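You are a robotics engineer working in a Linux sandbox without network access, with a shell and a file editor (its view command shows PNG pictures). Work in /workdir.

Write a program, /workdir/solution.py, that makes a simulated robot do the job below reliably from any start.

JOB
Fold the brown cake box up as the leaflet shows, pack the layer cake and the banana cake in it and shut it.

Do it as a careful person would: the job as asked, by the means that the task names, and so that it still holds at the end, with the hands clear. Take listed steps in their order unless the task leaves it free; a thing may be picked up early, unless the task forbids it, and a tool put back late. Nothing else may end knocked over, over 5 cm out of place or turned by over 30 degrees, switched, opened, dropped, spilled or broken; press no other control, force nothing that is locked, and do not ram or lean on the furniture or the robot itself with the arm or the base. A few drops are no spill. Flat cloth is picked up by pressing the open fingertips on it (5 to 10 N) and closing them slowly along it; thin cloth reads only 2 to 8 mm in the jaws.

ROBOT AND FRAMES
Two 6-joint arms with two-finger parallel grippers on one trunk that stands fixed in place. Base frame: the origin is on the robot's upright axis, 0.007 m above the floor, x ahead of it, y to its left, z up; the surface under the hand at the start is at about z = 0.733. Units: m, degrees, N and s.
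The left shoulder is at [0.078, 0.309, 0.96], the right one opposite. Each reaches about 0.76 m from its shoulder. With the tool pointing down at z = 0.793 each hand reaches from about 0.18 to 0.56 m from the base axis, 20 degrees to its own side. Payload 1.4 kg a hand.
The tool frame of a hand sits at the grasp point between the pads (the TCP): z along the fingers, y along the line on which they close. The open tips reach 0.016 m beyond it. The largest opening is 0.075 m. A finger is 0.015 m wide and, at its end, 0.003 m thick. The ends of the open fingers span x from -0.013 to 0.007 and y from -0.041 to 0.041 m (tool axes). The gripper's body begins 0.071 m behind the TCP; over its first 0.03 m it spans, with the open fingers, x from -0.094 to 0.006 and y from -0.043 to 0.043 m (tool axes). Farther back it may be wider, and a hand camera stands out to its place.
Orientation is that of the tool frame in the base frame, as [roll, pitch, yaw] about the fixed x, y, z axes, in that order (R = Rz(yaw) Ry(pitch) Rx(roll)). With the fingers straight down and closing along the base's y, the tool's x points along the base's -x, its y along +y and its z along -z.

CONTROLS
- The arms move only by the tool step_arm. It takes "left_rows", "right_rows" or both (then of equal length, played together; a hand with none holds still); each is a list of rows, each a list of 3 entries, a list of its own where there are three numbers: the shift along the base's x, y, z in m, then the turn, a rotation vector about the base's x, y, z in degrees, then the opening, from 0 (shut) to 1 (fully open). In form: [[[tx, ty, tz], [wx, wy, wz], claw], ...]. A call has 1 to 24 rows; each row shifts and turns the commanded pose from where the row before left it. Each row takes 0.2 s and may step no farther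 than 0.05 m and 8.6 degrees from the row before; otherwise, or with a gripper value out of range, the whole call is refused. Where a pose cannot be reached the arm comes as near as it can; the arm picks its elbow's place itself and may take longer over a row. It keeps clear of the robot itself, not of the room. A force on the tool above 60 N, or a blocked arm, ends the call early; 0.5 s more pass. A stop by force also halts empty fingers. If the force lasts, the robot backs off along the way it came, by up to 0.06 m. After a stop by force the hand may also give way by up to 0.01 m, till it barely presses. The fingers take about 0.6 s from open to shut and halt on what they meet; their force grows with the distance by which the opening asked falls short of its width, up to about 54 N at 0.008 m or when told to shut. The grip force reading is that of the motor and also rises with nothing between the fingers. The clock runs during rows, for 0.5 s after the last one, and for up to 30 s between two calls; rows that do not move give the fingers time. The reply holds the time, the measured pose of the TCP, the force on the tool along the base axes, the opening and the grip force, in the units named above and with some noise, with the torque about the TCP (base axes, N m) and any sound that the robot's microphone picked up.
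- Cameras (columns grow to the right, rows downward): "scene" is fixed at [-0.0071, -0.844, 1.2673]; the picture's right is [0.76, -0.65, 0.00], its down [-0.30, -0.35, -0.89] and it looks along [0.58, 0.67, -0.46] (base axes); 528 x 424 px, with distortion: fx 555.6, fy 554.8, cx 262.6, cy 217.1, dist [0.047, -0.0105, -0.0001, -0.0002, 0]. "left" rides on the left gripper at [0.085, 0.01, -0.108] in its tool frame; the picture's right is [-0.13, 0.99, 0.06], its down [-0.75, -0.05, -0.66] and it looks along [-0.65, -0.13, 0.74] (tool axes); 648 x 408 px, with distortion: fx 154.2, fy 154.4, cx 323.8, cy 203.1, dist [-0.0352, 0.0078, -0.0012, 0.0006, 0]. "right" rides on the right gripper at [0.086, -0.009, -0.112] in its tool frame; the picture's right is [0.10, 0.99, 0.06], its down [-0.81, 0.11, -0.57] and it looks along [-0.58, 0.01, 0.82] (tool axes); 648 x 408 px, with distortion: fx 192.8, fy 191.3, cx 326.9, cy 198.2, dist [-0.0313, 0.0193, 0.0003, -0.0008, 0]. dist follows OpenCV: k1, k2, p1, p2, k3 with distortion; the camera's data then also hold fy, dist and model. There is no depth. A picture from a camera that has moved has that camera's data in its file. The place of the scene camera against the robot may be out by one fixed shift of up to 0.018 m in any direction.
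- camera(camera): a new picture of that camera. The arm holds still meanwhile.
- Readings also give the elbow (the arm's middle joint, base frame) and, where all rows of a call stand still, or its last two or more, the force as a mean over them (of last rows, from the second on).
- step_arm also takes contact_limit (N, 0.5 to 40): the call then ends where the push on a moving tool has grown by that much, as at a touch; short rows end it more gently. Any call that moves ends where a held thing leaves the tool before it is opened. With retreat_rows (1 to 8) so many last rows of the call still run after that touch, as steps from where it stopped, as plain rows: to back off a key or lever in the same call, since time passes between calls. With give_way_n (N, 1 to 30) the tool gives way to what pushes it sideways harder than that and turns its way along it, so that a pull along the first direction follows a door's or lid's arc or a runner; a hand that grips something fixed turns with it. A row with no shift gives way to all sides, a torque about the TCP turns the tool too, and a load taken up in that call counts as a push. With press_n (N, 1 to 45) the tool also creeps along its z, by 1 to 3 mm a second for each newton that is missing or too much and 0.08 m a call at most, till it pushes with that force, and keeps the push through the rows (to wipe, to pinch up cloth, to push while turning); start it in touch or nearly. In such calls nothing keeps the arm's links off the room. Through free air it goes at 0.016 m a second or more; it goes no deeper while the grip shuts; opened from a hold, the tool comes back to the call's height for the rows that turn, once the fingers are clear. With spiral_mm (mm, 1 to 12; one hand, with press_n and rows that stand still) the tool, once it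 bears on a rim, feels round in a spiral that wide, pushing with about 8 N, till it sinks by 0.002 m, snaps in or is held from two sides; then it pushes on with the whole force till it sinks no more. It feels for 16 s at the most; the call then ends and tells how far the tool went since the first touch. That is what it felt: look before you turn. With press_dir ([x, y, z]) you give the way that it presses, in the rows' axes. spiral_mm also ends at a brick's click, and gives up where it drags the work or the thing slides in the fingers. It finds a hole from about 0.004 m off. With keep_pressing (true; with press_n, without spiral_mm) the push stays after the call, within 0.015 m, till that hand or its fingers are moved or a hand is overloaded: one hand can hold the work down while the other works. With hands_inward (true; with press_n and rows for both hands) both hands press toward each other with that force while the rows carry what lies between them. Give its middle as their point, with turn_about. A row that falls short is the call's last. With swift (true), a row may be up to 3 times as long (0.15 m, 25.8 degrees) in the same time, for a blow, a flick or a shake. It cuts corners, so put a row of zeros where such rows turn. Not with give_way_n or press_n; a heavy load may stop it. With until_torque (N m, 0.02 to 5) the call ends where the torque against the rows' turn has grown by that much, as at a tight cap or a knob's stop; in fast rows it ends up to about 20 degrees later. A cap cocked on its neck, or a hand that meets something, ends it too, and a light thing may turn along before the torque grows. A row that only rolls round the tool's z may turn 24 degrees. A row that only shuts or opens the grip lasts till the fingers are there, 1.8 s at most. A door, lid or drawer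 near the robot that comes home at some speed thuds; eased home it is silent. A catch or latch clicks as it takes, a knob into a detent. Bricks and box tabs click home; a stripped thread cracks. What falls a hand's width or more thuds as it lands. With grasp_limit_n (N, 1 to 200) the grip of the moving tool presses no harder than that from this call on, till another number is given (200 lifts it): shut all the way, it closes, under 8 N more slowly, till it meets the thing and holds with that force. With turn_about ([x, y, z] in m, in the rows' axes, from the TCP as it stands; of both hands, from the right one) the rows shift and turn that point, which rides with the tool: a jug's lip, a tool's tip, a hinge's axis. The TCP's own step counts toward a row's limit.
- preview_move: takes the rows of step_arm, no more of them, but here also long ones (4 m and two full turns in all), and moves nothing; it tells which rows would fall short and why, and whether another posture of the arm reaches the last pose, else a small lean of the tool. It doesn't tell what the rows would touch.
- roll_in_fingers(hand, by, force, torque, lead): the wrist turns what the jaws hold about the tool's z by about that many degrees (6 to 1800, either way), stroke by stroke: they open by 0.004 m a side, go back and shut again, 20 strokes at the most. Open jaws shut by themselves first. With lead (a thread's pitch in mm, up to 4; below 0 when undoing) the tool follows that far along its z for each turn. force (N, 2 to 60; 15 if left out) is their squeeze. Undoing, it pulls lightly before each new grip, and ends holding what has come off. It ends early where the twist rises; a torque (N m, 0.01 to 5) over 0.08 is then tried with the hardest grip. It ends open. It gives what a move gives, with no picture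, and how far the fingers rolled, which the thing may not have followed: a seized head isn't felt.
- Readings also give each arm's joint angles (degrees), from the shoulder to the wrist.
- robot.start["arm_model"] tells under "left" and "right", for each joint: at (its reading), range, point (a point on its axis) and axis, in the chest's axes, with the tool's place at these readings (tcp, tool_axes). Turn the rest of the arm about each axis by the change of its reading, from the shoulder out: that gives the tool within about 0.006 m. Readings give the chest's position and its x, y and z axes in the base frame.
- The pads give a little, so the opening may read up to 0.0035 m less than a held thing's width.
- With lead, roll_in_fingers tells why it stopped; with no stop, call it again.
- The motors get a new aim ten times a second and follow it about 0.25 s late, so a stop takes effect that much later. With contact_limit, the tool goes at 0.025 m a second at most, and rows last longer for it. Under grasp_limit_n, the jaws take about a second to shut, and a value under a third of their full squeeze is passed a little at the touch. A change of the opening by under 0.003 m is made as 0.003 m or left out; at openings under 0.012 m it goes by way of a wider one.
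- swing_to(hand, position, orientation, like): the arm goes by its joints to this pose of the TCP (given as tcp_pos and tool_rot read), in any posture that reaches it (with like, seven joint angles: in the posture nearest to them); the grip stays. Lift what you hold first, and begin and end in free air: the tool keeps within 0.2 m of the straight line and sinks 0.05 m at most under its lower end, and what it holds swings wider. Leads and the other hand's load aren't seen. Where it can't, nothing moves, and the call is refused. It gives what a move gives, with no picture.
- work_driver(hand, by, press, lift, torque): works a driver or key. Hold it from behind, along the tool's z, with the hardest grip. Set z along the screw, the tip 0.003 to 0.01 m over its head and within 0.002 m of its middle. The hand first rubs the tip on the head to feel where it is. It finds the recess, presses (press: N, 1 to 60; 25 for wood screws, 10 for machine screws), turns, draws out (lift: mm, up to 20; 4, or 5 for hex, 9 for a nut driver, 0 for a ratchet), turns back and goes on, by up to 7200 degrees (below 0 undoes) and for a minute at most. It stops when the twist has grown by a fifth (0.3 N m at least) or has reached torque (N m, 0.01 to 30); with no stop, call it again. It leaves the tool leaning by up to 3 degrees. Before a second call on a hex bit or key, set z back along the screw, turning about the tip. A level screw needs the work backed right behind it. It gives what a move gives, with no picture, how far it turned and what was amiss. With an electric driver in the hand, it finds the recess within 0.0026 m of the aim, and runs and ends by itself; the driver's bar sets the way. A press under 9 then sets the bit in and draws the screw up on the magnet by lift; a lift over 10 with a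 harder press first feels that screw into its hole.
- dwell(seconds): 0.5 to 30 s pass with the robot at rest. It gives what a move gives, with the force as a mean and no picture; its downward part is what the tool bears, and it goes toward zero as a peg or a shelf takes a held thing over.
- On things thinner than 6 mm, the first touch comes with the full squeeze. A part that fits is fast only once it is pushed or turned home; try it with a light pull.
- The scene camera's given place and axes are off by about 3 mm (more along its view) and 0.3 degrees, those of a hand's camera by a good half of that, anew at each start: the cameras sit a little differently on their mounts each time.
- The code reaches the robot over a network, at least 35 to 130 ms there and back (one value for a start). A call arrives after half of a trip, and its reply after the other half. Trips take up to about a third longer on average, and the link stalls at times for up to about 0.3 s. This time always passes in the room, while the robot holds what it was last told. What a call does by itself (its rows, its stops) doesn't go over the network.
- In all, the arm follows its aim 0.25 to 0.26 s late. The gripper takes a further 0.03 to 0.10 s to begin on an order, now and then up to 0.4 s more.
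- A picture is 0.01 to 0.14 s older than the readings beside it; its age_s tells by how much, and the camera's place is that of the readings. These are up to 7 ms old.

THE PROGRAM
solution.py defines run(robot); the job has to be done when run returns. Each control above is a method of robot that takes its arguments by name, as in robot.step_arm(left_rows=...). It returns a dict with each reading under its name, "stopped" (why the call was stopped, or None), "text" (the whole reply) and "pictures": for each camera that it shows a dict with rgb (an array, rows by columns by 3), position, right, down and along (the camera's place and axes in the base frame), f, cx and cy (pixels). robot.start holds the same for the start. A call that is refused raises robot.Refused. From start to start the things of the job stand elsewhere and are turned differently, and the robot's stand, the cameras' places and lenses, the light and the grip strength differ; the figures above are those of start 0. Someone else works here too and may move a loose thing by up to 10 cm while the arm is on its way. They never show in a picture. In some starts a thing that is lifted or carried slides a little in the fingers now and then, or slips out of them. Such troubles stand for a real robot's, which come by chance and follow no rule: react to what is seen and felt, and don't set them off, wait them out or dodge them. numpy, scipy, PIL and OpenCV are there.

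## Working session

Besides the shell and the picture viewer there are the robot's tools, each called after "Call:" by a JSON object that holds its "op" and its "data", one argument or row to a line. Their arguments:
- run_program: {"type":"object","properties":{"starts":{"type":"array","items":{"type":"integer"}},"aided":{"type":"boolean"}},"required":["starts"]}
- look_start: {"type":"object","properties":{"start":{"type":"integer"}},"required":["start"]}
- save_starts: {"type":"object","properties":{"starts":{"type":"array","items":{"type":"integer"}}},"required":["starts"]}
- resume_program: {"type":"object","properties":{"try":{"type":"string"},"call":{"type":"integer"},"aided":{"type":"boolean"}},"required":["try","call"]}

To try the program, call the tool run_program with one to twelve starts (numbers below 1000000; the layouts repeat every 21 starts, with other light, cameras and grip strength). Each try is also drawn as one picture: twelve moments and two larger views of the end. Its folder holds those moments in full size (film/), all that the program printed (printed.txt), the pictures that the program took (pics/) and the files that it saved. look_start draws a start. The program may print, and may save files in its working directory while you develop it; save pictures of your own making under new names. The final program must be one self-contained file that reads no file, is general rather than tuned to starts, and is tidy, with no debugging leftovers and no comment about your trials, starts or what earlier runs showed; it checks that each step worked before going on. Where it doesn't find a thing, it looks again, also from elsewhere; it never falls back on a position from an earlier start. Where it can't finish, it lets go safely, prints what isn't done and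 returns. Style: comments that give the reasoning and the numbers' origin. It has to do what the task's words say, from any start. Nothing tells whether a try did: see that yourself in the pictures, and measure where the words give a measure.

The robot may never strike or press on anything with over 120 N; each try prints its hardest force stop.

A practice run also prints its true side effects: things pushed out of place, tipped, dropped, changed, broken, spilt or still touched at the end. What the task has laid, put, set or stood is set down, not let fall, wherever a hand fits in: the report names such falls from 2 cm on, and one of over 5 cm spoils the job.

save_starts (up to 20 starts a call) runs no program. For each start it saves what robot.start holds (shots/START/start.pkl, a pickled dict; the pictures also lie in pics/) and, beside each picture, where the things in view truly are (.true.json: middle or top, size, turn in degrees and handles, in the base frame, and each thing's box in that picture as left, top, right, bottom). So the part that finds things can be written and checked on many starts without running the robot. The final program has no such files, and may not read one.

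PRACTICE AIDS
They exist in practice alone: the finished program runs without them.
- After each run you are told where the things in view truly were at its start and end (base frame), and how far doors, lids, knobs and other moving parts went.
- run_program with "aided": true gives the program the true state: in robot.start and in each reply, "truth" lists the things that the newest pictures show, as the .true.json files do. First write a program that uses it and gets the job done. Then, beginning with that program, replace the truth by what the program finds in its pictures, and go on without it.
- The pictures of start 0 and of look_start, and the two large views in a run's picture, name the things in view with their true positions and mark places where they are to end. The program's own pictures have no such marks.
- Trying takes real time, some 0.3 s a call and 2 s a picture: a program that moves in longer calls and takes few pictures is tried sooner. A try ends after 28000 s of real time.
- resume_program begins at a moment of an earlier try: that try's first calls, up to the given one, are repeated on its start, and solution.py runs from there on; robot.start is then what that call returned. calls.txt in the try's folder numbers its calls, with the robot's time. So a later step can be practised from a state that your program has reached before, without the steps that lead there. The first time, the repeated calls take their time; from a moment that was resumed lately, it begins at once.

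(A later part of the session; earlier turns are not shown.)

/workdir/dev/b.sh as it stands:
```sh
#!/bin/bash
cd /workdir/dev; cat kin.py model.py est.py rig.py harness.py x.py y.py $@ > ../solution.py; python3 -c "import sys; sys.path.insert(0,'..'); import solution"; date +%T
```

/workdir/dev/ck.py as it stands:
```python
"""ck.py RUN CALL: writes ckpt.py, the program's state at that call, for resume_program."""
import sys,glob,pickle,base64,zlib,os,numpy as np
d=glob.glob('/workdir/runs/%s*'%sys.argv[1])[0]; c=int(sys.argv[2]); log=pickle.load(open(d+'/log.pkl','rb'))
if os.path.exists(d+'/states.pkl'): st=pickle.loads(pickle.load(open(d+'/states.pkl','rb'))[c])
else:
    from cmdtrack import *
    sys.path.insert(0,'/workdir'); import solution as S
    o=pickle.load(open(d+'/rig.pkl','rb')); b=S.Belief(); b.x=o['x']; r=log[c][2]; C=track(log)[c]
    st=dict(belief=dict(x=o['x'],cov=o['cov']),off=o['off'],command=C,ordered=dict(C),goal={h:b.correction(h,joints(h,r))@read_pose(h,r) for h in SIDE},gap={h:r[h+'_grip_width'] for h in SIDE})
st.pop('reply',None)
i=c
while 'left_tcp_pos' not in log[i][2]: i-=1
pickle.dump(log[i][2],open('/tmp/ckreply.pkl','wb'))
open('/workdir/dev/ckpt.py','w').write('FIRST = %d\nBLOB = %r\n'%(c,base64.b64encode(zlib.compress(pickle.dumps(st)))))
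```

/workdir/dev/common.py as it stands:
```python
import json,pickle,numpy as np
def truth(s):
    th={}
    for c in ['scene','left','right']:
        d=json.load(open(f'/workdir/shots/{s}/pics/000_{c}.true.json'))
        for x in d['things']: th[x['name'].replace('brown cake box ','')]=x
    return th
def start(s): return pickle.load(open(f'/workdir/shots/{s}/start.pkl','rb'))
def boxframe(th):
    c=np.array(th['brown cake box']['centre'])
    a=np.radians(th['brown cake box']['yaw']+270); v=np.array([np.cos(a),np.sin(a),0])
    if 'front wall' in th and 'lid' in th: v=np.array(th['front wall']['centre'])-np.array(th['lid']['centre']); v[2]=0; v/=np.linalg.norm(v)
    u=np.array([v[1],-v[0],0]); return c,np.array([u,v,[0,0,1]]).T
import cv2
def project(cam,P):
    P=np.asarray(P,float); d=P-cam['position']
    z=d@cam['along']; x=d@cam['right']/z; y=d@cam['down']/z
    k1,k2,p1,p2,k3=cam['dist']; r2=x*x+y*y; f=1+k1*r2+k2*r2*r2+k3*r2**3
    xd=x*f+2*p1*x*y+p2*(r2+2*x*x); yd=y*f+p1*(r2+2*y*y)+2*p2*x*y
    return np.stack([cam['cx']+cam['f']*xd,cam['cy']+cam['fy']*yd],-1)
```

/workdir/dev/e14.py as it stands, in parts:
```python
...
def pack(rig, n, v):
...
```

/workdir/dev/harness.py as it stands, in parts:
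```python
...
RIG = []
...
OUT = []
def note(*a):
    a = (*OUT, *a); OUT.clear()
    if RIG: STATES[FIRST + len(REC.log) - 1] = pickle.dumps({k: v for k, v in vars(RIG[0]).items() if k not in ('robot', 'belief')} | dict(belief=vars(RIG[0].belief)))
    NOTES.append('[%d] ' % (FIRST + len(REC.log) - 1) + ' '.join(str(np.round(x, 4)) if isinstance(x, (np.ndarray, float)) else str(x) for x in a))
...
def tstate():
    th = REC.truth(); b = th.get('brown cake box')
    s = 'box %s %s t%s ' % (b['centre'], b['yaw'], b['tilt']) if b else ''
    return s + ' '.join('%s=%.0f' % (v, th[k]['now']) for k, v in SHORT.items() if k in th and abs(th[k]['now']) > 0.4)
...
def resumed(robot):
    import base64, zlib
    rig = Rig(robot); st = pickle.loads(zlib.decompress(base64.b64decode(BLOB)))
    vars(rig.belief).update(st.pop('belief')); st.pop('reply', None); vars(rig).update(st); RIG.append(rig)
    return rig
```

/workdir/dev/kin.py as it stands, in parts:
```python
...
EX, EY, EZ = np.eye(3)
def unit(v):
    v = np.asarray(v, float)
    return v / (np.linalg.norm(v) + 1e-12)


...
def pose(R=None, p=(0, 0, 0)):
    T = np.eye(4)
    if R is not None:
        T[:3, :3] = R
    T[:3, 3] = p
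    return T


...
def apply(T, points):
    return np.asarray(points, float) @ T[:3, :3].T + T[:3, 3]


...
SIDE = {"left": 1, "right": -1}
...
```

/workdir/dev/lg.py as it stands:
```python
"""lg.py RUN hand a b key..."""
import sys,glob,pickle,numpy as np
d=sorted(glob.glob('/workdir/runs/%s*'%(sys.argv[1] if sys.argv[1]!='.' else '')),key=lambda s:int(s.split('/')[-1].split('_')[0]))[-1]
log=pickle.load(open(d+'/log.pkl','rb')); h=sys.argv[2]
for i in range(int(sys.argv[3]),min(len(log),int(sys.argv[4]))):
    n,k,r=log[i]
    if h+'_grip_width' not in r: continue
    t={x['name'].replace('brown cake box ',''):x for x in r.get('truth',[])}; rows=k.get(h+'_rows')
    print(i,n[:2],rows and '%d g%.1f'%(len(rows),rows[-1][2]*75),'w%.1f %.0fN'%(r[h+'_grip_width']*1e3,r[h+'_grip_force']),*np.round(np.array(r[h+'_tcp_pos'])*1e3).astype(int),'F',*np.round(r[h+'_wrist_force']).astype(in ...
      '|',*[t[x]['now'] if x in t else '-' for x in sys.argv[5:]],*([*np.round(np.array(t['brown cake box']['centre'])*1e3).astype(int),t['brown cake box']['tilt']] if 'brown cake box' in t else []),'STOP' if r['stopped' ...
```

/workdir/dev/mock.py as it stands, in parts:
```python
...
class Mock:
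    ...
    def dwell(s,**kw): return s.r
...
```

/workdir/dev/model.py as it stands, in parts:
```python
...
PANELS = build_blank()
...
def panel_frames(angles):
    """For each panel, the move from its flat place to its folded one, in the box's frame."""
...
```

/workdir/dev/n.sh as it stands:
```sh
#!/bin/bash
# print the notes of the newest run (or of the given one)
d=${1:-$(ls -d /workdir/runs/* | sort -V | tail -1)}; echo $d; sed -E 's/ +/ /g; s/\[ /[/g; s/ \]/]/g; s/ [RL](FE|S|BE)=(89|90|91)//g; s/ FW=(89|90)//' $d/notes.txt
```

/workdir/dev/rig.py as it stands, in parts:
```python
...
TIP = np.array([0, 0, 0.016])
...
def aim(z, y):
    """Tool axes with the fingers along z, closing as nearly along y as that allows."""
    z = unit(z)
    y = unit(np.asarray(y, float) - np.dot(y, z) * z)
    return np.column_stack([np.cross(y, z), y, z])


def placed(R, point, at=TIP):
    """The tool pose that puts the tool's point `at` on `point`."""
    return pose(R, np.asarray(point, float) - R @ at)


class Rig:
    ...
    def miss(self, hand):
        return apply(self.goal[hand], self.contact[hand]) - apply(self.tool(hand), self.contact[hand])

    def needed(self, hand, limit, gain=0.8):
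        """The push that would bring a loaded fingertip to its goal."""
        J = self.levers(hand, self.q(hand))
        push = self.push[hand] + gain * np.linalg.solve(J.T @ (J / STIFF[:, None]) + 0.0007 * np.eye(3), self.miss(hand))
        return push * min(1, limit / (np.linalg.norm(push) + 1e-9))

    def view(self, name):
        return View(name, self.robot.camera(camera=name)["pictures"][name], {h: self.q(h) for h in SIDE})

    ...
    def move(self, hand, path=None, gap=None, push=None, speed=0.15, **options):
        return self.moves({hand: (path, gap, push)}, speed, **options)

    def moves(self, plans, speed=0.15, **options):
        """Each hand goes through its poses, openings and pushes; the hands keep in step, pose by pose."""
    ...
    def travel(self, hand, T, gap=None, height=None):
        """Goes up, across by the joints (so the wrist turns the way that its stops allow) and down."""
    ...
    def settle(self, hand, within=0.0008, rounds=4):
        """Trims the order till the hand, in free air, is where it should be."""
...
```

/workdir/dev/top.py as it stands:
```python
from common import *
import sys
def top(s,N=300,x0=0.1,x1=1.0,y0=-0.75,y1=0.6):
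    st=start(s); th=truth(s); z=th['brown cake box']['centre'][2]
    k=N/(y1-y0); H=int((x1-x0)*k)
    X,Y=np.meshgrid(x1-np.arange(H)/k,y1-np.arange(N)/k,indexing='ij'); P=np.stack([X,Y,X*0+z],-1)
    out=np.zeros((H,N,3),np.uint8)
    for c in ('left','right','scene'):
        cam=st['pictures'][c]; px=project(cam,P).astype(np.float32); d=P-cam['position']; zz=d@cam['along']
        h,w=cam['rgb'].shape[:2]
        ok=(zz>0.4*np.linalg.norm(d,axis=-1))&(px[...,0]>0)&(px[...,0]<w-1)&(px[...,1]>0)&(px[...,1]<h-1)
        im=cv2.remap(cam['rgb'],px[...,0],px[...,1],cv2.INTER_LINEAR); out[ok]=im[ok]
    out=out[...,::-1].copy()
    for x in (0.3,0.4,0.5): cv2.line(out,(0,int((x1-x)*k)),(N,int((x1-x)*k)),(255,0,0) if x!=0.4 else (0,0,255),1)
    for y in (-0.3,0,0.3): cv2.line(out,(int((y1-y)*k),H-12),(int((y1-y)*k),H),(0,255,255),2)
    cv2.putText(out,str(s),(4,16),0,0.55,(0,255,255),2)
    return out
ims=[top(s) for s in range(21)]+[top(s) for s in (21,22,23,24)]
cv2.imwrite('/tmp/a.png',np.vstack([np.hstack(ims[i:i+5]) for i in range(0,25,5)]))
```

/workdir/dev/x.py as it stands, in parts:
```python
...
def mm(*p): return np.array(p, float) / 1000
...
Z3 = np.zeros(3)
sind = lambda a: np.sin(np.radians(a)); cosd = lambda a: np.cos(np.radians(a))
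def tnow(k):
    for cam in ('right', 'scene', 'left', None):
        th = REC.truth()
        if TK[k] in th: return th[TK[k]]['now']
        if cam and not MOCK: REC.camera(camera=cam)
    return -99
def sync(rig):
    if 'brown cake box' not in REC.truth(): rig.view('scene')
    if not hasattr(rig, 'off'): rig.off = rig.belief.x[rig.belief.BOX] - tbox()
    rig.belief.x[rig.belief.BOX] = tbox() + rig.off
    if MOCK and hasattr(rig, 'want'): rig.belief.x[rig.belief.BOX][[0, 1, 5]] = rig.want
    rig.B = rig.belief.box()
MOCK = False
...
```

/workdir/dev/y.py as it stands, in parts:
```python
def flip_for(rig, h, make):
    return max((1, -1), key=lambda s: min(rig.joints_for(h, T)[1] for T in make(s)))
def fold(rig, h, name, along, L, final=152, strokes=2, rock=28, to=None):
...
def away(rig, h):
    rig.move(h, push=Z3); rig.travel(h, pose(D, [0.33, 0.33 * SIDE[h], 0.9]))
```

```bash
cd /workdir/dev && python3 ck.py 034 334 && sed -n '1,/^def shut/p' e14.py | head -n -1 > e16.py && cat >> e16.py <<'E'
Fr = lambda b, l, f: panel_frames(dict(back=b, lid=l, flap=f))
def log(t): OUT.append('%s:%.0f/%.0f/%.0f' % (t, tnow('back'), tnow('lid'), tnow('flap')))
def fb(h): rig = RIG[0]; OUT.append('m%.0f,%.0f,%.0f p%.0f,%.0f,%.0f' % (*rig.miss(h) * 1000, *rig.push[h]))
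def grip_front(rig):
    W = lambda s: rig.B @ placed(aim([0.35, 0, -1], [0, s, 0]), mm(-25, 78, 32)); W = W(flip_for(rig, 'left', lambda s: [W(s)]))
    rig.travel('left', W, 0.03); rig.settle('left', 0.002); rig.move('left', gap=0.007); return W
def raise_lid(rig):
    h = 'right'; sync(rig); grip_front(rig)
    G = lambda s: placed(aim([0.35, 1, 0], [0, 0, s]), mm(0, -287.2 - 22, 0))
    f0 = 68 if MOCK else tnow('flap')
    way = [(0, 0, f0), (0, 0, 100), (7, 5, 100), (12, 10, 100), (18, 17, 100), (25, 21, 100)]
    s = flip_for(rig, h, lambda s: [rig.B @ Fr(*w)['flap'] @ G(s) for w in way]); P = [rig.B @ Fr(*w)['flap'] @ G(s) for w in way]
    rig.travel(h, P[0], 0.04); rig.move(h, gap=0); rig.move(h, P, speed=0.1); rig.reply = rig.robot.dwell(seconds=4); log('lift')
    E = rig.B @ Fr(12, 5, 75)['flap'] @ G(s)
    rig.move(h, E); rig.move(h, gap=0.05); rig.move(h, E @ pose(None, mm(0, 0, -30))); log('rest'); note(tstate())
def shut(rig):
    h = 'right'; sync(rig); W = grip_front(rig)
    b0, l0 = (5, 5) if MOCK else (tnow('back'), tnow('lid')); sync(rig); assert b0 + l0 > 2
    def T(b, l, r, t, off=0): return rig.B @ placed(aim([0.3, sind(t), -cosd(t)], [0, 1, 0]), apply(Fr(b, l, 0)['lid'], mm(-10, -134.5 - r, -3 - off)))
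    low = lambda v, z: rig.B @ placed(aim([0.3, sind(58), -cosd(58)], [0, 1, 0]), mm(-10, v, z))
    rig.travel(h, low(-335, 25), 0, 0.17); rig.move(h, low(-310, 6)); rig.settle(h, 0.002); rig.move(h, low(-272, 6), speed=0.08); log('in'); r0 = 138
    S = lambda v, z: rig.B @ placed(aim([0.2, -1, -0.7], [0, s, 0]), mm(-10, v, z)); s = int(np.sign(W[:3, 1] @ rig.B[:3, 1]))
    for b, l, r, t in [(14, 11, 135, 58), (25, 18, 135, 58), (42, 15, 135, 58), (60, 12, 135, 58), (80, 12, 135, 55), (90, 20, 135, 50), (90, 33, 110, 50), (90, 48, 85, 50), (90, 60, 85, 50)]:
        rig.move(h, [T(b0 + (b - b0) * k, l0 + (l - l0) * k, r0 + (r - r0) * k, t) for k in (0.5, 1)], push=rig.needed(h, 6), speed=0.1); b0, l0, r0 = b, l, r; log('go'); fb(h); assert MOCK or tnow('back') + tnow('lid') > b + l - 20
        if l == 20:
            rig.reply = rig.robot.dwell(seconds=4); rig.move('left', gap=0.03); up = pose(None, mm(0, 0, 35)) @ W; rig.move('left', up)
            rig.move('left', [pose(None, mm(0, 50, 0)) @ up, S(120, 45)]); rig.move('left', S(85, 42), speed=0.06); rig.settle('left', 0.002); note(tstate()); sync(rig)
    note(tstate())
    def fork(l, f, off=0, d1=42, d2=25):
        F = Fr(90, l, f); a = apply(F['lid'], mm(10, -287.2 + d1, -1.5)); b = apply(F['flap'], mm(10, -287.2 - d2, -1.5)); y = unit(b - a)
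        return rig.B @ placed(aim(np.cross(y, EX) + [0.2, 0, 0], s * y), (a + b) / 2) @ pose(None, mm(0, 0, -off)), np.linalg.norm(b - a)
    f0 = 68 if MOCK else tnow('flap'); sync(rig)
    rig.move('left', [S(130, 50), fork(60, f0, 45)[0]], [0, fork(60, f0)[1]]); rig.settle('left', 0.002); rig.move('left', fork(61, f0)[0], speed=0.05); log('fork'); rig.view('scene')
    K = lambda v: rig.B @ placed(aim([0.3, sind(50), -cosd(50)], [0, 1, 0]), mm(10, v, 40))
    rig.move(h, [T(90, 60, 70, 50, 30), T(90, 60, -20, 50, 35), K(-110)], push=Z3); log('off'); rig.move(h, K(-84), speed=0.05); log('stop'); fb(h); note(tstate())
    for l, f in [(61, 80), (62, 92), (64, 104), (69, 104), (73, 103), (77, 101), (80, 98)]:
        rig.moves({'left': (*fork(l, f), rig.needed('left', 7)), 'right': (None, None, rig.needed('right', 7))}, speed=0.05); log('t'); fb('left'); fb('right')
    rig.view('scene'); note(tstate())
    a = lambda l, t, off=0: rig.B @ placed(aim([0.2, -sind(t), -cosd(t)], [0, s, 0]), apply(Fr(90, l, 0)['lid'], mm(10, -287.2 + 42, -1.5 - off)), mm(0, -s * 35, 16))
    rig.contact['left'] = mm(0, -s * 35, 16)
    rig.move('left', a(81, 30), 0.07, Z3); log('open')
    for l in (86, 90, 90): rig.move('left', a(l, 30), push=rig.needed('left', 7), speed=0.05); log('p'); fb('left')
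    rig.reply = rig.robot.dwell(seconds=6); note(rig.reply.get('heard'), tstate())
    rig.move('left', a(90, 30, 70), push=Z3, speed=0.05); log('off'); rig.move(h, K(-130), push=Z3); log('off'); rig.view('scene')
    for _ in range(3): rig.reply = rig.robot.dwell(seconds=15); log('later')
    note(tstate())
def main(robot):
    rig = resumed(robot); h = 'right'
    fold(rig, h, 'flap', 0, 45.8, None); rig.move(h, pose(None, mm(0, 0, 1)) @ rig.goal[h], push=Z3); rig.move(h, gap=0.05); rig.move(h, pose(None, mm(0, 0, 60)) @ rig.goal[h]); note(tstate())
    raise_lid(rig); away(rig, h); rig.move('left', gap=0.03); rig.move('left', pose(None, mm(0, 0, 60)) @ rig.goal['left'])
    pack(rig, 'layer cake', -36); rig.trim['left'] *= 0; shut(rig)
E
./b.sh ckpt.py e16.py && python3 mock.py 5 && tail -1 /tmp/notes.txt | cut -c1-200
```

```text
11:16:36
mock done 93
[426] off:-0/0/1 off:-0/0/1 later:-0/0/1 later:-0/0/1 later:-0/0/1 box [0.414, 0.009, 0.746] -179.0 t0 LS=90 RFE=90 RBE=90 LBE=90 FW=90 WT=82 IW=98 RW=90 LW=93 FL=1
```

Call:
{"op": "resume_program", "data": {
  "try": "034_start5",
  "call": 334,
  "aided": true
}}

```text
start 5: the program ran to its end; ended at 839 s after 120 calls; force stops 1, the hardest at 60 N; side effects: order box lid is still touched; picture: runs/040_start5/film.png
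truly, at the start (base frame, m): brown cake box middle [0.488, -0.129, 0.746], turned 174.0 degrees; layer cake middle [0.45, 0.303, 0.759], turned 161.0 degrees; brown cake box inside top [0.487, -0.131, 0.747], turned 174.0 degrees; banana cake middle [0.654, 0.12, 0.759], turned 58.0 degrees; brown cake box right side middle [0.37, -0.117, 0.746], turned to 0.0 degrees (shut 90.0, open 0.0); brown cake box right back ear middle [0.36, -0.225, 0.746], turned to 0.0 degrees (shut 90.0, open 0.0); brown cake box right front ear middle [0.381, -0.01, 0.746], turned to -0.0 degrees (shut 90.0, open 0.0); brown cake box right lid wing middle [0.36, -0.332, 0.746], turned to 0.0 degrees (shut 90.0, open 0.0); brown cake box back wall middle [0.477, -0.237, 0.746], turned to -0.0 degrees (shut 90.0, open 0.0); brown cake box front wall middle [0.498, -0.021, 0.746], turned to -0.0 degrees (shut 90.0, open 0.0); brown cake box lid middle [0.467, -0.339, 0.746], turned to 0.0 degrees (shut 90.0, open 0.0); brown cake box wall top middle [0.501, 0.008, 0.746], turned to -0.0 degrees (shut 90.0, open 0.0); brown cake box inner wall middle [0.504, 0.038, 0.746], turned to -0.0 degrees (shut 90.0, open 0.0); brown cake box left side middle [0.605, -0.141, 0.746], turned to 0.0 degrees (shut 90.0, open 0.0); brown cake box left back ear middle [0.594, -0.248, 0.746], turned to 0.0 degrees (shut 90.0, open 0.0); brown cake box lid flap middle [0.457, -0.437, 0.746], turned to 0.0 degrees (shut 90.0, open 0.0)
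truly, at the end (base frame, m): brown cake box middle [0.431, 0.022, 0.746], turned 179.0 degrees; layer cake middle [0.432, -0.015, 0.762], turned 180.0 degrees; brown cake box inside top [0.431, 0.02, 0.747], turned 179.0 degrees; banana cake middle [0.654, 0.12, 0.759], turned 58.0 degrees; brown cake box lid flap middle [0.431, 0.085, 0.865], turned to 65.1 degrees (shut 90.0, open 0.0); brown cake box back wall middle [0.43, -0.062, 0.772], turned to 85.4 degrees (shut 90.0, open 0.0); brown cake box wall top middle [0.431, 0.1, 0.799], turned to 82.7 degrees (shut 90.0, open 0.0); brown cake box lid middle [0.43, 0.001, 0.838], turned to 63.5 degrees (shut 90.0, open 0.0); brown cake box left back ear middle [0.492, -0.057, 0.772], turned to 89.5 degrees (shut 90.0, open 0.0); brown cake box right back ear middle [0.367, -0.056, 0.773], turned to 89.4 degrees (shut 90.0, open 0.0); brown cake box inner wall middle [0.431, 0.096, 0.773], turned to 96.5 degrees (shut 90.0, open 0.0); brown cake box front wall middle [0.432, 0.103, 0.772], turned to 89.5 degrees (shut 90.0, open 0.0); brown cake box right front ear middle [0.369, 0.101, 0.773], turned to 89.6 degrees (shut 90.0, open 0.0); brown cake box left lid wing middle [0.517, 0.014, 0.822], turned to 92.8 degrees (shut 90.0, open 0.0); brown cake box right lid wing middle [0.344, 0.016, 0.822], turned to 89.8 degrees (shut 90.0, open 0.0); brown cake box left side middle [0.522, 0.021, 0.772], turned to 89.8 degrees (shut 90.0, open 0.0)
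truly, parts that move: brown cake box right side turns from 90 (shut) to 0 (open) degrees: 0 at the start, 0 to 89.3 on the way, 89.3 at the end; brown cake box right back ear turns from 90 (shut) to 0 (open) degrees: 0 at the start, 0 to 90.5 on the way, 89.4 at the end; brown cake box right front ear turns from 90 (shut) to 0 (open) degrees: -0 at the start, -0 to 90 on the way, 89.6 at the end; brown cake box right lid wing turns from 90 (shut) to 0 (open) degrees: 0 at the start, 0 to 151.5 on the way, 89.8 at the end; brown cake box back wall turns from 90 (shut) to 0 (open) degrees: -0 at the start, -0.3 to 90.5 on the way, 85.4 at the end; brown cake box front wall turns from 90 (shut) to 0 (open) degrees: -0 at the start, -0 to 90.5 on the way, 89.5 at the end; brown cake box lid turns from 90 (shut) to 0 (open) degrees: 0 at the start, -1.6 to 77.3 on the way, 63.5 at the end; brown cake box wall top turns from 90 (shut) to 0 (open) degrees: -0 at the start, -0 to 82.7 on the way, 82.7 at the end
```

```bash
cd /workdir/dev && ./n.sh
```

```text
/workdir/runs/040_start5
[365] rock:42(w59,12N) free:16(w73,0N) rock:56(w56,7N) free:24(w73,0N) LEFT fork:86(w3,6N) shut:86(w3,6N) z30 over:114(w3,6N) box [0.422, 0.023, 0.746] -180.0 t0 WT=82 IW=98 RW=90 LW=93 FL=65
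[380] lift:28/15/103 rest:-99/-1/65 box [0.422, 0.022, 0.746] -180.0 t0 WT=82 IW=99 LID=-1 RW=90 LW=93 FL=65
[399] grip 0 0 w43.5 6.9N [0.45, 0.301, 0.759] t0 y162.0 up w43.5 6.5N [0.45, 0.301, 0.83] t0 y162.0 over w43.5 6.5N [0.422, -0.013, 0.814] t1 y-180.0 down w43.5 5.9N [0.424, -0.015, 0.773] t1 y-180.0 off w57.6 0.1N [0.424, -0.014, 0.762] t0 y-180.0 box [0.422, 0.022, 0.746] -180.0 t0 WT=81 IW=98 BW=8 RW=90 FL=65
[423] in:8/-1/65 go:21/6/65 m0,0,3 p0,1,0 go:32/11/65 m0,-1,3 p0,0,1 go:45/11/65 m1,-0,2 p-0,-0,2 go:61/11/65 m1,0,1 p-0,-1,2 go:81/11/65 m-0,-1,-4 p-0,-1,2 go:90/18/65 m-2,0,-5 p0,-1,2 box [0.424, 0.019, 0.746] -180.0 t0 WT=81 IW=98 BW=90 LID=20 RW=90 LW=93 FL=65
[426] go:90/31/65 m-5,-6,-15 p0,0,1 go:90/45/64 m-4,-4,-11 p0,0,-1 go:90/59/64 m-2,-1,-6 p0,-0,-2 box [0.424, 0.019, 0.746] -180.0 t0 WT=81 IW=98 BW=90 LID=59 RW=90 LW=93 FL=64
[435] fork:90/57/67 off:90/57/67 stop:90/57/67 m5,-1,-1 p0,0,0 box [0.43, 0.022, 0.746] 180.0 t0 WT=81 IW=98 BW=90 LID=57 RW=90 LW=93 FL=67
[443] t:90/64/70 m1,-6,2 p0,-0,-2 m-0,-0,-1 p1,0,-1 t:87/69/78 m2,-5,2 p0,-1,-2 m-0,-0,0 p1,1,-1 t:87/71/84 m3,-7,2 p1,-2,-2 m-0,-0,0 p1,0,-1 t:87/76/89 m3,-5,2 p1,-2,-2 m-0,-0,0 p1,0,-1 t:86/77/89 m2,-4,-6 p1,-3,-2 m-0,-0,1 p1,0,-1 t:86/77/93 m-0,-2,-9 p2,-4,-4 m-1,1,1 p1,0,-1 t:86/77/93 m-1,-1,-15 p2,-4,-5 m-1,1,1 p0,0,-0 box [0.431, 0.021, 0.746] 179.0 t0 WT=82 IW=97 BW=86 LID=77 RW=90 LW=93 FL=93
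[448] open:87/76/79 p:87/76/79 m-4,4,-26 p1,-1,-3 p:87/76/78 m-4,6,-34 p1,-3,-6 p:87/76/78 m-4,6,-34 p1,-3,-6 None box [0.432, 0.021, 0.746] 179.0 t0 WT=83 IW=96 BW=87 LID=76 RW=90 LW=93 FL=78
[454] off:85/63/65 off:85/64/65 later:85/64/65 later:85/64/65 later:85/64/65 box [0.431, 0.022, 0.746] 179.0 t0 WT=83 IW=96 BW=85 LID=64 RW=90 LW=93 FL=65
```

```bash
cd /workdir/dev && python3 pic.py . 427s:90,100,330,290 440s:90,100,330,290 && python3 lg.py . left 427 443 'lid' 'lid flap'
```

```text
427 st 11 g59.0 w58.5 0N 407 85 913 F -3 7 -1 | 50.9 84.4 430 22 746 0 
428 st 1 g59.0 w58.8 0N 424 33 922 F -7 7 -3 | 55.2 65.2 430 22 746 0 
429 st 1 g59.0 w58.8 0N 419 45 920 F 7 -5 2 | 55.1 65.2 430 22 746 0 
430 st 1 g59.0 w58.8 0N 420 52 918 F 7 -4 1 | 55.1 65.2 430 22 746 0 
431 st 1 g59.0 w58.8 0N 420 51 920 F -1 1 0 | 55.0 65.2 430 22 746 0 
432 st 5 g59.0 w58.8 0N 427 59 883 F 3 -2 2 | 56.7 66.9 430 22 746 0 
434 st None w58.8 1N 427 59 882 F -1 -1 2 | 56.8 66.7 430 22 746 0 
435 st None w58.8 0N 427 59 882 F -1 -1 2 | 56.8 66.7 430 22 746 0 
436 st 2 g54.4 w55.9 0N 428 62 869 F 4 -2 1 | 64.3 70.1 430 22 746 0 
437 st 2 g50.2 w49.1 1N 427 61 868 F 1 0 1 | 68.9 78.2 430 22 746 0 
438 st 2 g45.6 w46.2 1N 427 63 864 F 1 1 1 | 71.1 84.5 430 22 746 0 
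439 st 2 g45.6 w46.2 1N 427 67 854 F 2 0 1 | 76.0 88.9 430 22 746 0 
440 st 1 g46.0 w46.2 1N 428 69 856 F -4 2 2 | 76.8 88.8 430 22 746 0 
441 st 2 g46.8 w46.2 0N 430 71 849 F 2 3 9 | 77.3 92.6 431 21 746 0 
442 st 1 g48.0 w46.2 1N 430 73 848 F -4 3 8 | 77.3 92.9 431 21 746 0 
```

View /tmp/a.png

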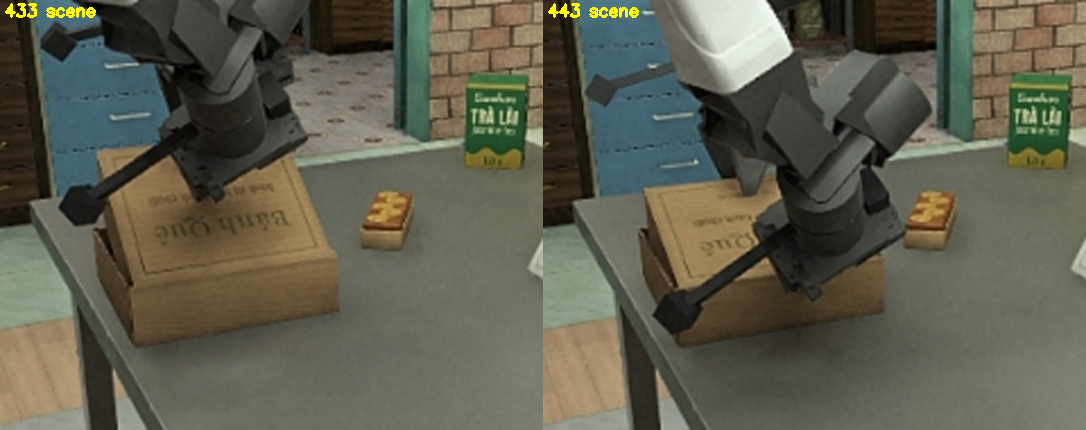

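```bash
cd /workdir/dev && python3 ck.py 040 426 && cat > e17.py <<'E'
Fr = lambda b, l, f: panel_frames(dict(back=b, lid=l, flap=f))
def log(t): OUT.append('%s:%.0f/%.0f/%.0f' % (t, tnow('back'), tnow('lid'), tnow('flap')))
def fb(h): rig = RIG[0]; OUT.append('m%.0f,%.0f,%.0f p%.0f,%.0f,%.0f' % (*rig.miss(h) * 1000, *rig.push[h]))
def main(robot):
    rig = resumed(robot); h = 'right'; sync(rig); s = int(np.sign(rig.goal['left'][:3, 1] @ rig.B[:3, 1]))
    def T(b, l, r, t, off=0): return rig.B @ placed(aim([0.3, sind(t), -cosd(t)], [0, 1, 0]), apply(Fr(b, l, 0)['lid'], mm(-10, -134.5 - r, -3 - off)))
    S = lambda v, z: rig.B @ placed(aim([0.2, -1, -0.7], [0, s, 0]), mm(-10, v, z))
    def fork(l, f, off=0, d1=42, d2=30, air=5):
        F = Fr(90, l, f); a = apply(F['lid'], mm(10, -287.2 + d1, -1.5 - air)); b = apply(F['flap'], mm(10, -287.2 - d2, -1.5)); y = unit(b - a)
        return rig.B @ placed(aim(np.cross(y, EX) + [0.2, 0, 0], s * y), (a + b) / 2) @ pose(None, mm(0, 0, -off)), np.linalg.norm(b - a)
    f0 = 68 if MOCK else tnow('flap')
    rig.move('left', S(140, 50)); rig.move('left', S(140, 130)); rig.move('left', *fork(58, f0, 25)); rig.settle('left', 0.003, 1); log('near'); rig.move('left', fork(58, f0)[0], speed=0.05); log('fork'); fb('left')
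    K = lambda v: rig.B @ placed(aim([0.3, sind(50), -cosd(50)], [0, 1, 0]), mm(10, v, 40))
    rig.move(h, [T(90, 60, 70, 50, 30), T(90, 60, -20, 50, 35), K(-110)], push=Z3); log('off'); rig.move(h, K(-84), speed=0.05); log('stop'); fb(h); note(tstate())
    for l, f in [(57, 80), (56, 95), (55, 110), (55, 118), (55, 118), (62, 116), (68, 114), (73, 112), (77, 108), (80, 104)]:
        rig.contact['left'] = TIP + [0, s * fork(l, f)[1] / 2, 0]
        rig.moves({'left': (*fork(l, f), rig.needed('left', 8)), 'right': (None, None, rig.needed('right', 8))}, speed=0.05); log('t'); fb('left'); fb('right')
    rig.view('scene'); note(tstate())
    a = lambda l, t, g=70, off=0: rig.B @ placed(aim([0.2, -sind(t), -cosd(t)], [0, s, 0]), apply(Fr(90, l, 0)['lid'], mm(10, -287.2 + 42, -1.5 - off)), mm(0, -s * g / 2, 16))
    rig.contact['left'] = mm(0, -s * 35, 16)
    rig.moves({'left': (a(81, 30), 0.07, -1.5 * EZ), 'right': (None, None, Z3)}); log('open')
    for l in (86, 90, 90): rig.move('left', a(l, 30), push=rig.needed('left', 7), speed=0.05); log('p'); fb('left')
    rig.reply = rig.robot.dwell(seconds=6); note(rig.reply.get('heard'), tstate())
    rig.move('left', a(90, 30, 70, 90), push=Z3, speed=0.05); log('off'); rig.move(h, K(-130), push=Z3); log('off'); rig.view('scene'); rig.view('left')
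    for _ in range(3): rig.reply = rig.robot.dwell(seconds=15); log('later')
    note(tstate())
E
./b.sh ckpt.py e17.py && python3 mock.py 5 && tail -1 /tmp/notes.txt | cut -c1-200
```

```text
11:25:07
mock done 31
[456] off:90/59/64 off:90/59/64 later:90/59/64 later:90/59/64 later:90/59/64 box [0.424, 0.019, 0.746] -180.0 t0 RS=89 RFE=90 RBE=90 LBE=90 FW=90 WT=81 IW=98 BW=90 LID=59 RW=90 LW=93 FL=64
```

Call:
{"op": "resume_program", "data": {
  "try": "040_start5",
  "call": 426,
  "aided": true
}}

```text
start 5: the program ran to its end; ended at 841 s after 30 calls; force stops 0; side effects: none; picture: runs/041_start5/film.png
truly, at the start (base frame, m): brown cake box middle [0.488, -0.129, 0.746], turned 174.0 degrees; layer cake middle [0.45, 0.303, 0.759], turned 161.0 degrees; brown cake box inside top [0.487, -0.131, 0.747], turned 174.0 degrees; banana cake middle [0.654, 0.12, 0.759], turned 58.0 degrees; brown cake box right side middle [0.37, -0.117, 0.746], turned to 0.0 degrees (shut 90.0, open 0.0); brown cake box right back ear middle [0.36, -0.225, 0.746], turned to 0.0 degrees (shut 90.0, open 0.0); brown cake box right front ear middle [0.381, -0.01, 0.746], turned to -0.0 degrees (shut 90.0, open 0.0); brown cake box right lid wing middle [0.36, -0.332, 0.746], turned to 0.0 degrees (shut 90.0, open 0.0); brown cake box back wall middle [0.477, -0.237, 0.746], turned to -0.0 degrees (shut 90.0, open 0.0); brown cake box front wall middle [0.498, -0.021, 0.746], turned to -0.0 degrees (shut 90.0, open 0.0); brown cake box lid middle [0.467, -0.339, 0.746], turned to 0.0 degrees (shut 90.0, open 0.0); brown cake box wall top middle [0.501, 0.008, 0.746], turned to -0.0 degrees (shut 90.0, open 0.0); brown cake box inner wall middle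 [0.504, 0.038, 0.746], turned to -0.0 degrees (shut 90.0, open 0.0); brown cake box left side middle [0.605, -0.141, 0.746], turned to 0.0 degrees (shut 90.0, open 0.0); brown cake box left back ear middle [0.594, -0.248, 0.746], turned to 0.0 degrees (shut 90.0, open 0.0); brown cake box lid flap middle [0.457, -0.437, 0.746], turned to 0.0 degrees (shut 90.0, open 0.0)
truly, at the end (base frame, m): brown cake box middle [0.425, 0.038, 0.746], turned -180.0 degrees; banana cake middle [0.654, 0.12, 0.759], turned 58.0 degrees; brown cake box lid flap middle [0.425, 0.107, 0.811], turned to 92.9 degrees (shut 90.0, open 0.0); brown cake box back wall middle [0.426, -0.045, 0.772], turned to 86.5 degrees (shut 90.0, open 0.0); brown cake box wall top middle [0.425, 0.117, 0.799], turned to 87.1 degrees (shut 90.0, open 0.0); brown cake box lid middle [0.426, 0.028, 0.816], turned to 80.7 degrees (shut 90.0, open 0.0); brown cake box right back ear middle [0.363, -0.041, 0.773], turned to 89.4 degrees (shut 90.0, open 0.0); brown cake box inner wall middle [0.425, 0.113, 0.773], turned to 92.1 degrees (shut 90.0, open 0.0); brown cake box front wall middle [0.425, 0.12, 0.772], turned to 89.5 degrees (shut 90.0, open 0.0); brown cake box right front ear middle [0.363, 0.116, 0.773], turned to 89.6 degrees (shut 90.0, open 0.0); brown cake box right lid wing middle [0.338, 0.036, 0.796], turned to 89.8 degrees (shut 90.0, open 0.0); brown cake box right side middle [0.334, 0.038, 0.772], turned to 89.2 degrees (shut 90.0, open 0.0); leaflet middle [0.826, -0.259, 0.877], turned -89.0 degrees
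truly, parts that move: brown cake box right side turns from 90 (shut) to 0 (open) degrees: 0 at the start, 0 to 89.3 on the way, 89.2 at the end; brown cake box right back ear turns from 90 (shut) to 0 (open) degrees: 0 at the start, 0 to 90 on the way, 89.4 at the end; brown cake box right front ear turns from 90 (shut) to 0 (open) degrees: -0 at the start, -0 to 89.6 on the way, 89.6 at the end; brown cake box right lid wing turns from 90 (shut) to 0 (open) degrees: 0 at the start, 0 to 89.9 on the way, 89.8 at the end; brown cake box back wall turns from 90 (shut) to 0 (open) degrees: -0 at the start, -0.1 to 90.5 on the way, 86.5 at the end; brown cake box front wall turns from 90 (shut) to 0 (open) degrees: -0 at the start, -0 to 90.4 on the way, 89.5 at the end; brown cake box lid turns from 90 (shut) to 0 (open) degrees: 0 at the start, -0.9 to 82.2 on the way, 80.7 at the end; brown cake box wall top turns from 90 (shut) to 0 (open) degrees: -0 at the start, -0 to 87.1 on the way, 87.1 at the end
```

```bash
cd /workdir/dev && ./n.sh
```

```text
/workdir/runs/041_start5
[433] near:90/59/64 fork:90/59/64 m1,0,-2 p0,0,0 off:90/58/65 stop:90/58/65 m4,-0,0 p0,0,0 box [0.424, 0.019, 0.746] -180.0 t0 WT=81 IW=98 BW=90 LID=58 RW=90 LW=93 FL=65
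[444] t:90/59/76 m2,-4,3 p0,0,-1 m1,-0,-1 p1,0,-0 t:90/58/88 m3,-5,1 p0,-0,0 m1,-0,-0 p1,0,-1 t:89/58/99 m3,-4,1 p0,-1,0 m1,1,-0 p1,0,-1 t:88/58/108 m3,-5,1 p1,-1,0 m0,1,0 p1,1,-1 t:88/58/108 m3,-4,1 p1,-2,-0 m0,1,0 p1,1,-1 t:87/65/113 m2,-0,1 p1,-2,-0 m-0,2,1 p1,1,-1 t:87/71/111 m-0,1,0 p1,-2,-0 m-1,2,1 p1,2,-1 t:88/74/109 m-2,1,-3 p1,-2,0 m-2,2,2 p1,2,-1 t:88/78/108 m-2,1,-3 p1,-2,-0 m-2,2,2 p1,2,-1 t:89/80/104 m-3,-1,-2 p1,-2,-1 m-2,1,2 p1,3,-0 box [0.428, 0.018, 0.746] 179.0 t0 WT=81 IW=98 BW=89 LID=80 RW=90 LW=93 FL=104
[449] open:87/82/97 p:87/82/97 m-1,15,-27 p0,1,-3 p:87/82/98 m-2,16,-36 p1,2,-7 p:87/82/98 m-2,16,-36 p1,1,-7 None box [0.43, 0.021, 0.746] 178.0 t0 WT=87 IW=92 BW=87 LID=82 RW=90 LW=93 FL=98
[456] off:86/81/93 off:86/81/93 later:86/81/93 later:86/81/93 later:86/81/93 box [0.425, 0.038, 0.746] -180.0 t0 WT=87 IW=92 BW=86 LID=81 RW=90 LW=93 FL=93
```

```bash
cd /workdir/dev && python3 ck.py 041 456 && head -3 e17.py > e18.py && cat >> e18.py <<'E'
def main(robot):
    rig = resumed(robot); h = 'right'; sync(rig); s = int(np.sign(rig.goal['left'][:3, 1] @ rig.B[:3, 1]))
    a = lambda l, off=0: rig.B @ placed(aim([0.2, -sind(20), -cosd(20)], [0, s, 0]), apply(Fr(90, l, 0)['lid'], mm(0, -287.2 + 30, -1.5 - off)))
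    K = lambda v: rig.B @ placed(aim([0.3, sind(50), -cosd(50)], [0, 1, 0]), mm(0, v, 40))
    S = lambda v, z: rig.B @ placed(aim([0.2, -1, -0.7], [0, s, 0]), mm(0, v, z))
    rig.contact['left'] = TIP; rig.move('left', a(78, 40), 0); rig.move('left', a(78, 0))
    for l in (86, 90, 90, 91): rig.move('left', a(l), push=rig.needed('left', 8), speed=0.05); log('p'); fb('left'); OUT.append(rig.reply.get('heard'))
    rig.reply = rig.robot.dwell(seconds=6); rig.move('left', a(90, 50), push=Z3); log('off'); rig.reply = rig.robot.dwell(seconds=15); note(tstate()); rig.view('scene'); rig.view('left'); sync(rig)
    rig.move('left', S(120, 100)); rig.move('left', S(110, 40)); rig.moves({'left': (S(84, 40), 0, Z3), 'right': (K(-86), 0, Z3)}, speed=0.05)
    for F in (4, 8): rig.moves({'left': (None, 0, -F * rig.B[:3, 1]), 'right': (K(-84), 0, F * rig.B[:3, 1])}); log('sq')
    rig.reply = rig.robot.dwell(seconds=8); note(tstate())
    rig.moves({'left': (S(120, 50), 0, Z3), 'right': (K(-120), 0, Z3)}, speed=0.05); log('off')
    for _ in range(3): rig.reply = rig.robot.dwell(seconds=30); log('later')
    for k in SIDE: away(rig, k)
    rig.view('scene'); note(tstate())
E
./b.sh ckpt.py e18.py && python3 mock.py 5 && tail -1 /tmp/notes.txt | cut -c1-200
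```

```text
11:29:33
mock done 27
[482] off:86/81/93 later:86/81/93 later:86/81/93 later:86/81/93 box [0.425, 0.038, 0.746] -180.0 t0 RS=89 RFE=90 RBE=89 LBE=89 FW=90 WT=87 IW=92 BW=86 LID=81 RW=90 LW=93 FL=93
```

Call:
{"op": "resume_program", "data": {
  "try": "041_start5",
  "call": 456,
  "aided": true
}}

```text
start 5: the program ran to its end; ended at 986 s after 26 calls; force stops 0; side effects: none; picture: runs/042_start5/film.png
truly, at the start (base frame, m): brown cake box middle [0.488, -0.129, 0.746], turned 174.0 degrees; layer cake middle [0.45, 0.303, 0.759], turned 161.0 degrees; brown cake box inside top [0.487, -0.131, 0.747], turned 174.0 degrees; banana cake middle [0.654, 0.12, 0.759], turned 58.0 degrees; brown cake box right side middle [0.37, -0.117, 0.746], turned to 0.0 degrees (shut 90.0, open 0.0); brown cake box right back ear middle [0.36, -0.225, 0.746], turned to 0.0 degrees (shut 90.0, open 0.0); brown cake box right front ear middle [0.381, -0.01, 0.746], turned to -0.0 degrees (shut 90.0, open 0.0); brown cake box right lid wing middle [0.36, -0.332, 0.746], turned to 0.0 degrees (shut 90.0, open 0.0); brown cake box back wall middle [0.477, -0.237, 0.746], turned to -0.0 degrees (shut 90.0, open 0.0); brown cake box front wall middle [0.498, -0.021, 0.746], turned to -0.0 degrees (shut 90.0, open 0.0); brown cake box lid middle [0.467, -0.339, 0.746], turned to 0.0 degrees (shut 90.0, open 0.0); brown cake box wall top middle [0.501, 0.008, 0.746], turned to -0.0 degrees (shut 90.0, open 0.0); brown cake box inner wall middle [0.504, 0.038, 0.746], turned to -0.0 degrees (shut 90.0, open 0.0); brown cake box left side middle [0.605, -0.141, 0.746], turned to 0.0 degrees (shut 90.0, open 0.0); brown cake box left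 back ear middle [0.594, -0.248, 0.746], turned to 0.0 degrees (shut 90.0, open 0.0); brown cake box lid flap middle [0.457, -0.437, 0.746], turned to 0.0 degrees (shut 90.0, open 0.0)
truly, at the end (base frame, m): brown cake box middle [0.424, 0.039, 0.746], turned -180.0 degrees; banana cake middle [0.654, 0.12, 0.759], turned 58.0 degrees; brown cake box right front ear middle [0.361, 0.117, 0.772], turned to 89.6 degrees (shut 90.0, open 0.0); brown cake box wall top middle [0.423, 0.118, 0.799], turned to 87.1 degrees (shut 90.0, open 0.0); brown cake box front wall middle [0.423, 0.121, 0.772], turned to 89.5 degrees (shut 90.0, open 0.0); brown cake box inner wall middle [0.424, 0.114, 0.773], turned to 92.1 degrees (shut 90.0, open 0.0); brown cake box lid flap middle [0.424, 0.109, 0.773], turned to 86.1 degrees (shut 90.0, open 0.0); brown cake box right back ear middle [0.362, -0.04, 0.772], turned to 89.5 degrees (shut 90.0, open 0.0); brown cake box right side middle [0.332, 0.038, 0.772], turned to 89.6 degrees (shut 90.0, open 0.0); brown cake box right lid wing middle [0.337, 0.034, 0.776], turned to 89.6 degrees (shut 90.0, open 0.0); brown cake box back wall middle [0.425, -0.044, 0.772], turned to 87.7 degrees (shut 90.0, open 0.0); brown cake box lid middle [0.424, 0.032, 0.797], turned to 93.7 degrees (shut 90.0, open 0.0); brown cake box left side middle [0.516, 0.04, 0.772], turned to 89.8 degrees (shut 90.0, open 0.0)
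truly, parts that move: brown cake box right side turns from 90 (shut) to 0 (open) degrees: 0 at the start, 0 to 89.6 on the way, 89.6 at the end; brown cake box right back ear turns from 90 (shut) to 0 (open) degrees: 0 at the start, 0 to 90 on the way, 89.5 at the end; brown cake box right front ear turns from 90 (shut) to 0 (open) degrees: -0 at the start, -0 to 89.7 on the way, 89.6 at the end; brown cake box right lid wing turns from 90 (shut) to 0 (open) degrees: 0 at the start, 0 to 89.9 on the way, 89.6 at the end; brown cake box back wall turns from 90 (shut) to 0 (open) degrees: -0 at the start, -0 to 90.5 on the way, 87.7 at the end; brown cake box front wall turns from 90 (shut) to 0 (open) degrees: -0 at the start, -0 to 90.1 on the way, 89.5 at the end; brown cake box lid turns from 90 (shut) to 0 (open) degrees: 0 at the start, 0 to 94.2 on the way, 93.7 at the end; brown cake box wall top turns from 90 (shut) to 0 (open) degrees: -0 at the start, -0 to 87.1 on the way, 87.1 at the end
```

```bash
cd /workdir/dev && ./n.sh; python3 pic.py . 466s:90,100,330,290 474s:90,100,330,290
```

```text
/workdir/runs/042_start5
[465] p:87/88/91 m1,1,-3 p0,0,-0 None p:88/93/87 m1,1,-1 p0,0,-1 None p:88/93/87 m1,1,-1 p1,0,-1 None p:88/94/86 m-0,0,0 p1,0,-2 None off:88/94/86 box [0.425, 0.038, 0.746] -180.0 t0 WT=87 IW=92 BW=88 LID=94 RW=90 LW=92 FL=86
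[473] sq:90/92/89 sq:90/92/89 box [0.425, 0.038, 0.746] -180.0 t0 WT=87 IW=92 BW=90 LID=92 RW=90 FL=89
[482] off:88/94/86 later:88/94/86 later:88/94/86 later:88/94/86 box [0.424, 0.039, 0.746] -180.0 t0 WT=87 IW=92 BW=88 LID=94 RW=90 FL=86
```

View /tmp/a.png

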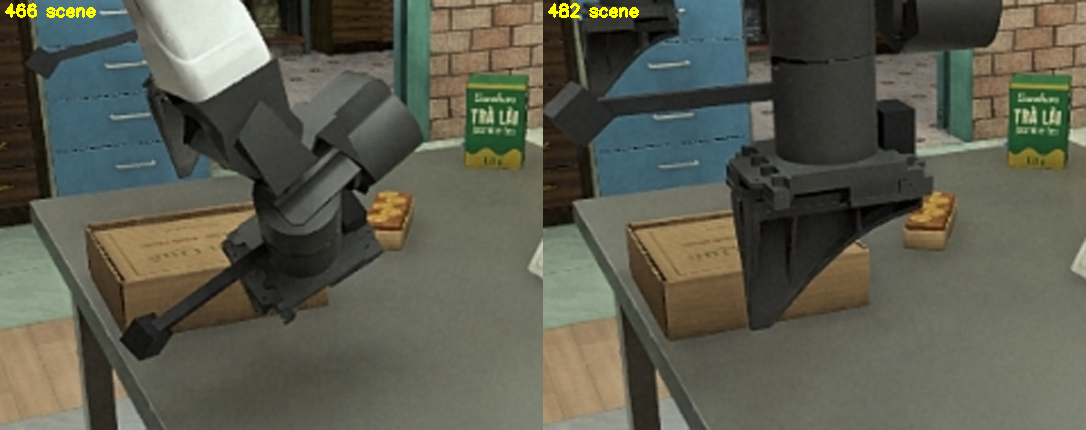

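```bash
cd /workdir/dev && sed -i 's/^ims=.*/ims=[top(s,N=380,x0=0.15,x1=0.9,y0=-0.7,y1=0.65) for s in range(21)]+[top(s,N=380,x0=0.15,x1=0.9,y0=-0.7,y1=0.65) for s in (21,22,23)]/; s/range(0,25,5)/range(0,24,4)/; s/i+5/i+4/' top.py && python3 top.py && python3 - <<'E'
from common import *
exec(open('kin.py').read()); exec(open('model.py').read())
P=np.vstack([p[3] for p in PANELS.values()])
print([ (s,round(float((P@R.T+c)[:,0].min()),2)) for s in range(21) for c,R in [boxframe(truth(s))]])
E
```

```text
[(0, 0.3), (1, 0.27), (2, 0.31), (3, 0.3), (4, 0.34), (5, 0.33), (6, 0.27), (7, 0.24), (8, 0.32), (9, 0.28), (10, 0.24), (11, 0.34), (12, 0.35), (13, 0.3), (14, 0.14), (15, 0.27), (16, 0.21), (17, 0.28), (18, 0.3), (19, 0.26), (20, 0.32)]
```

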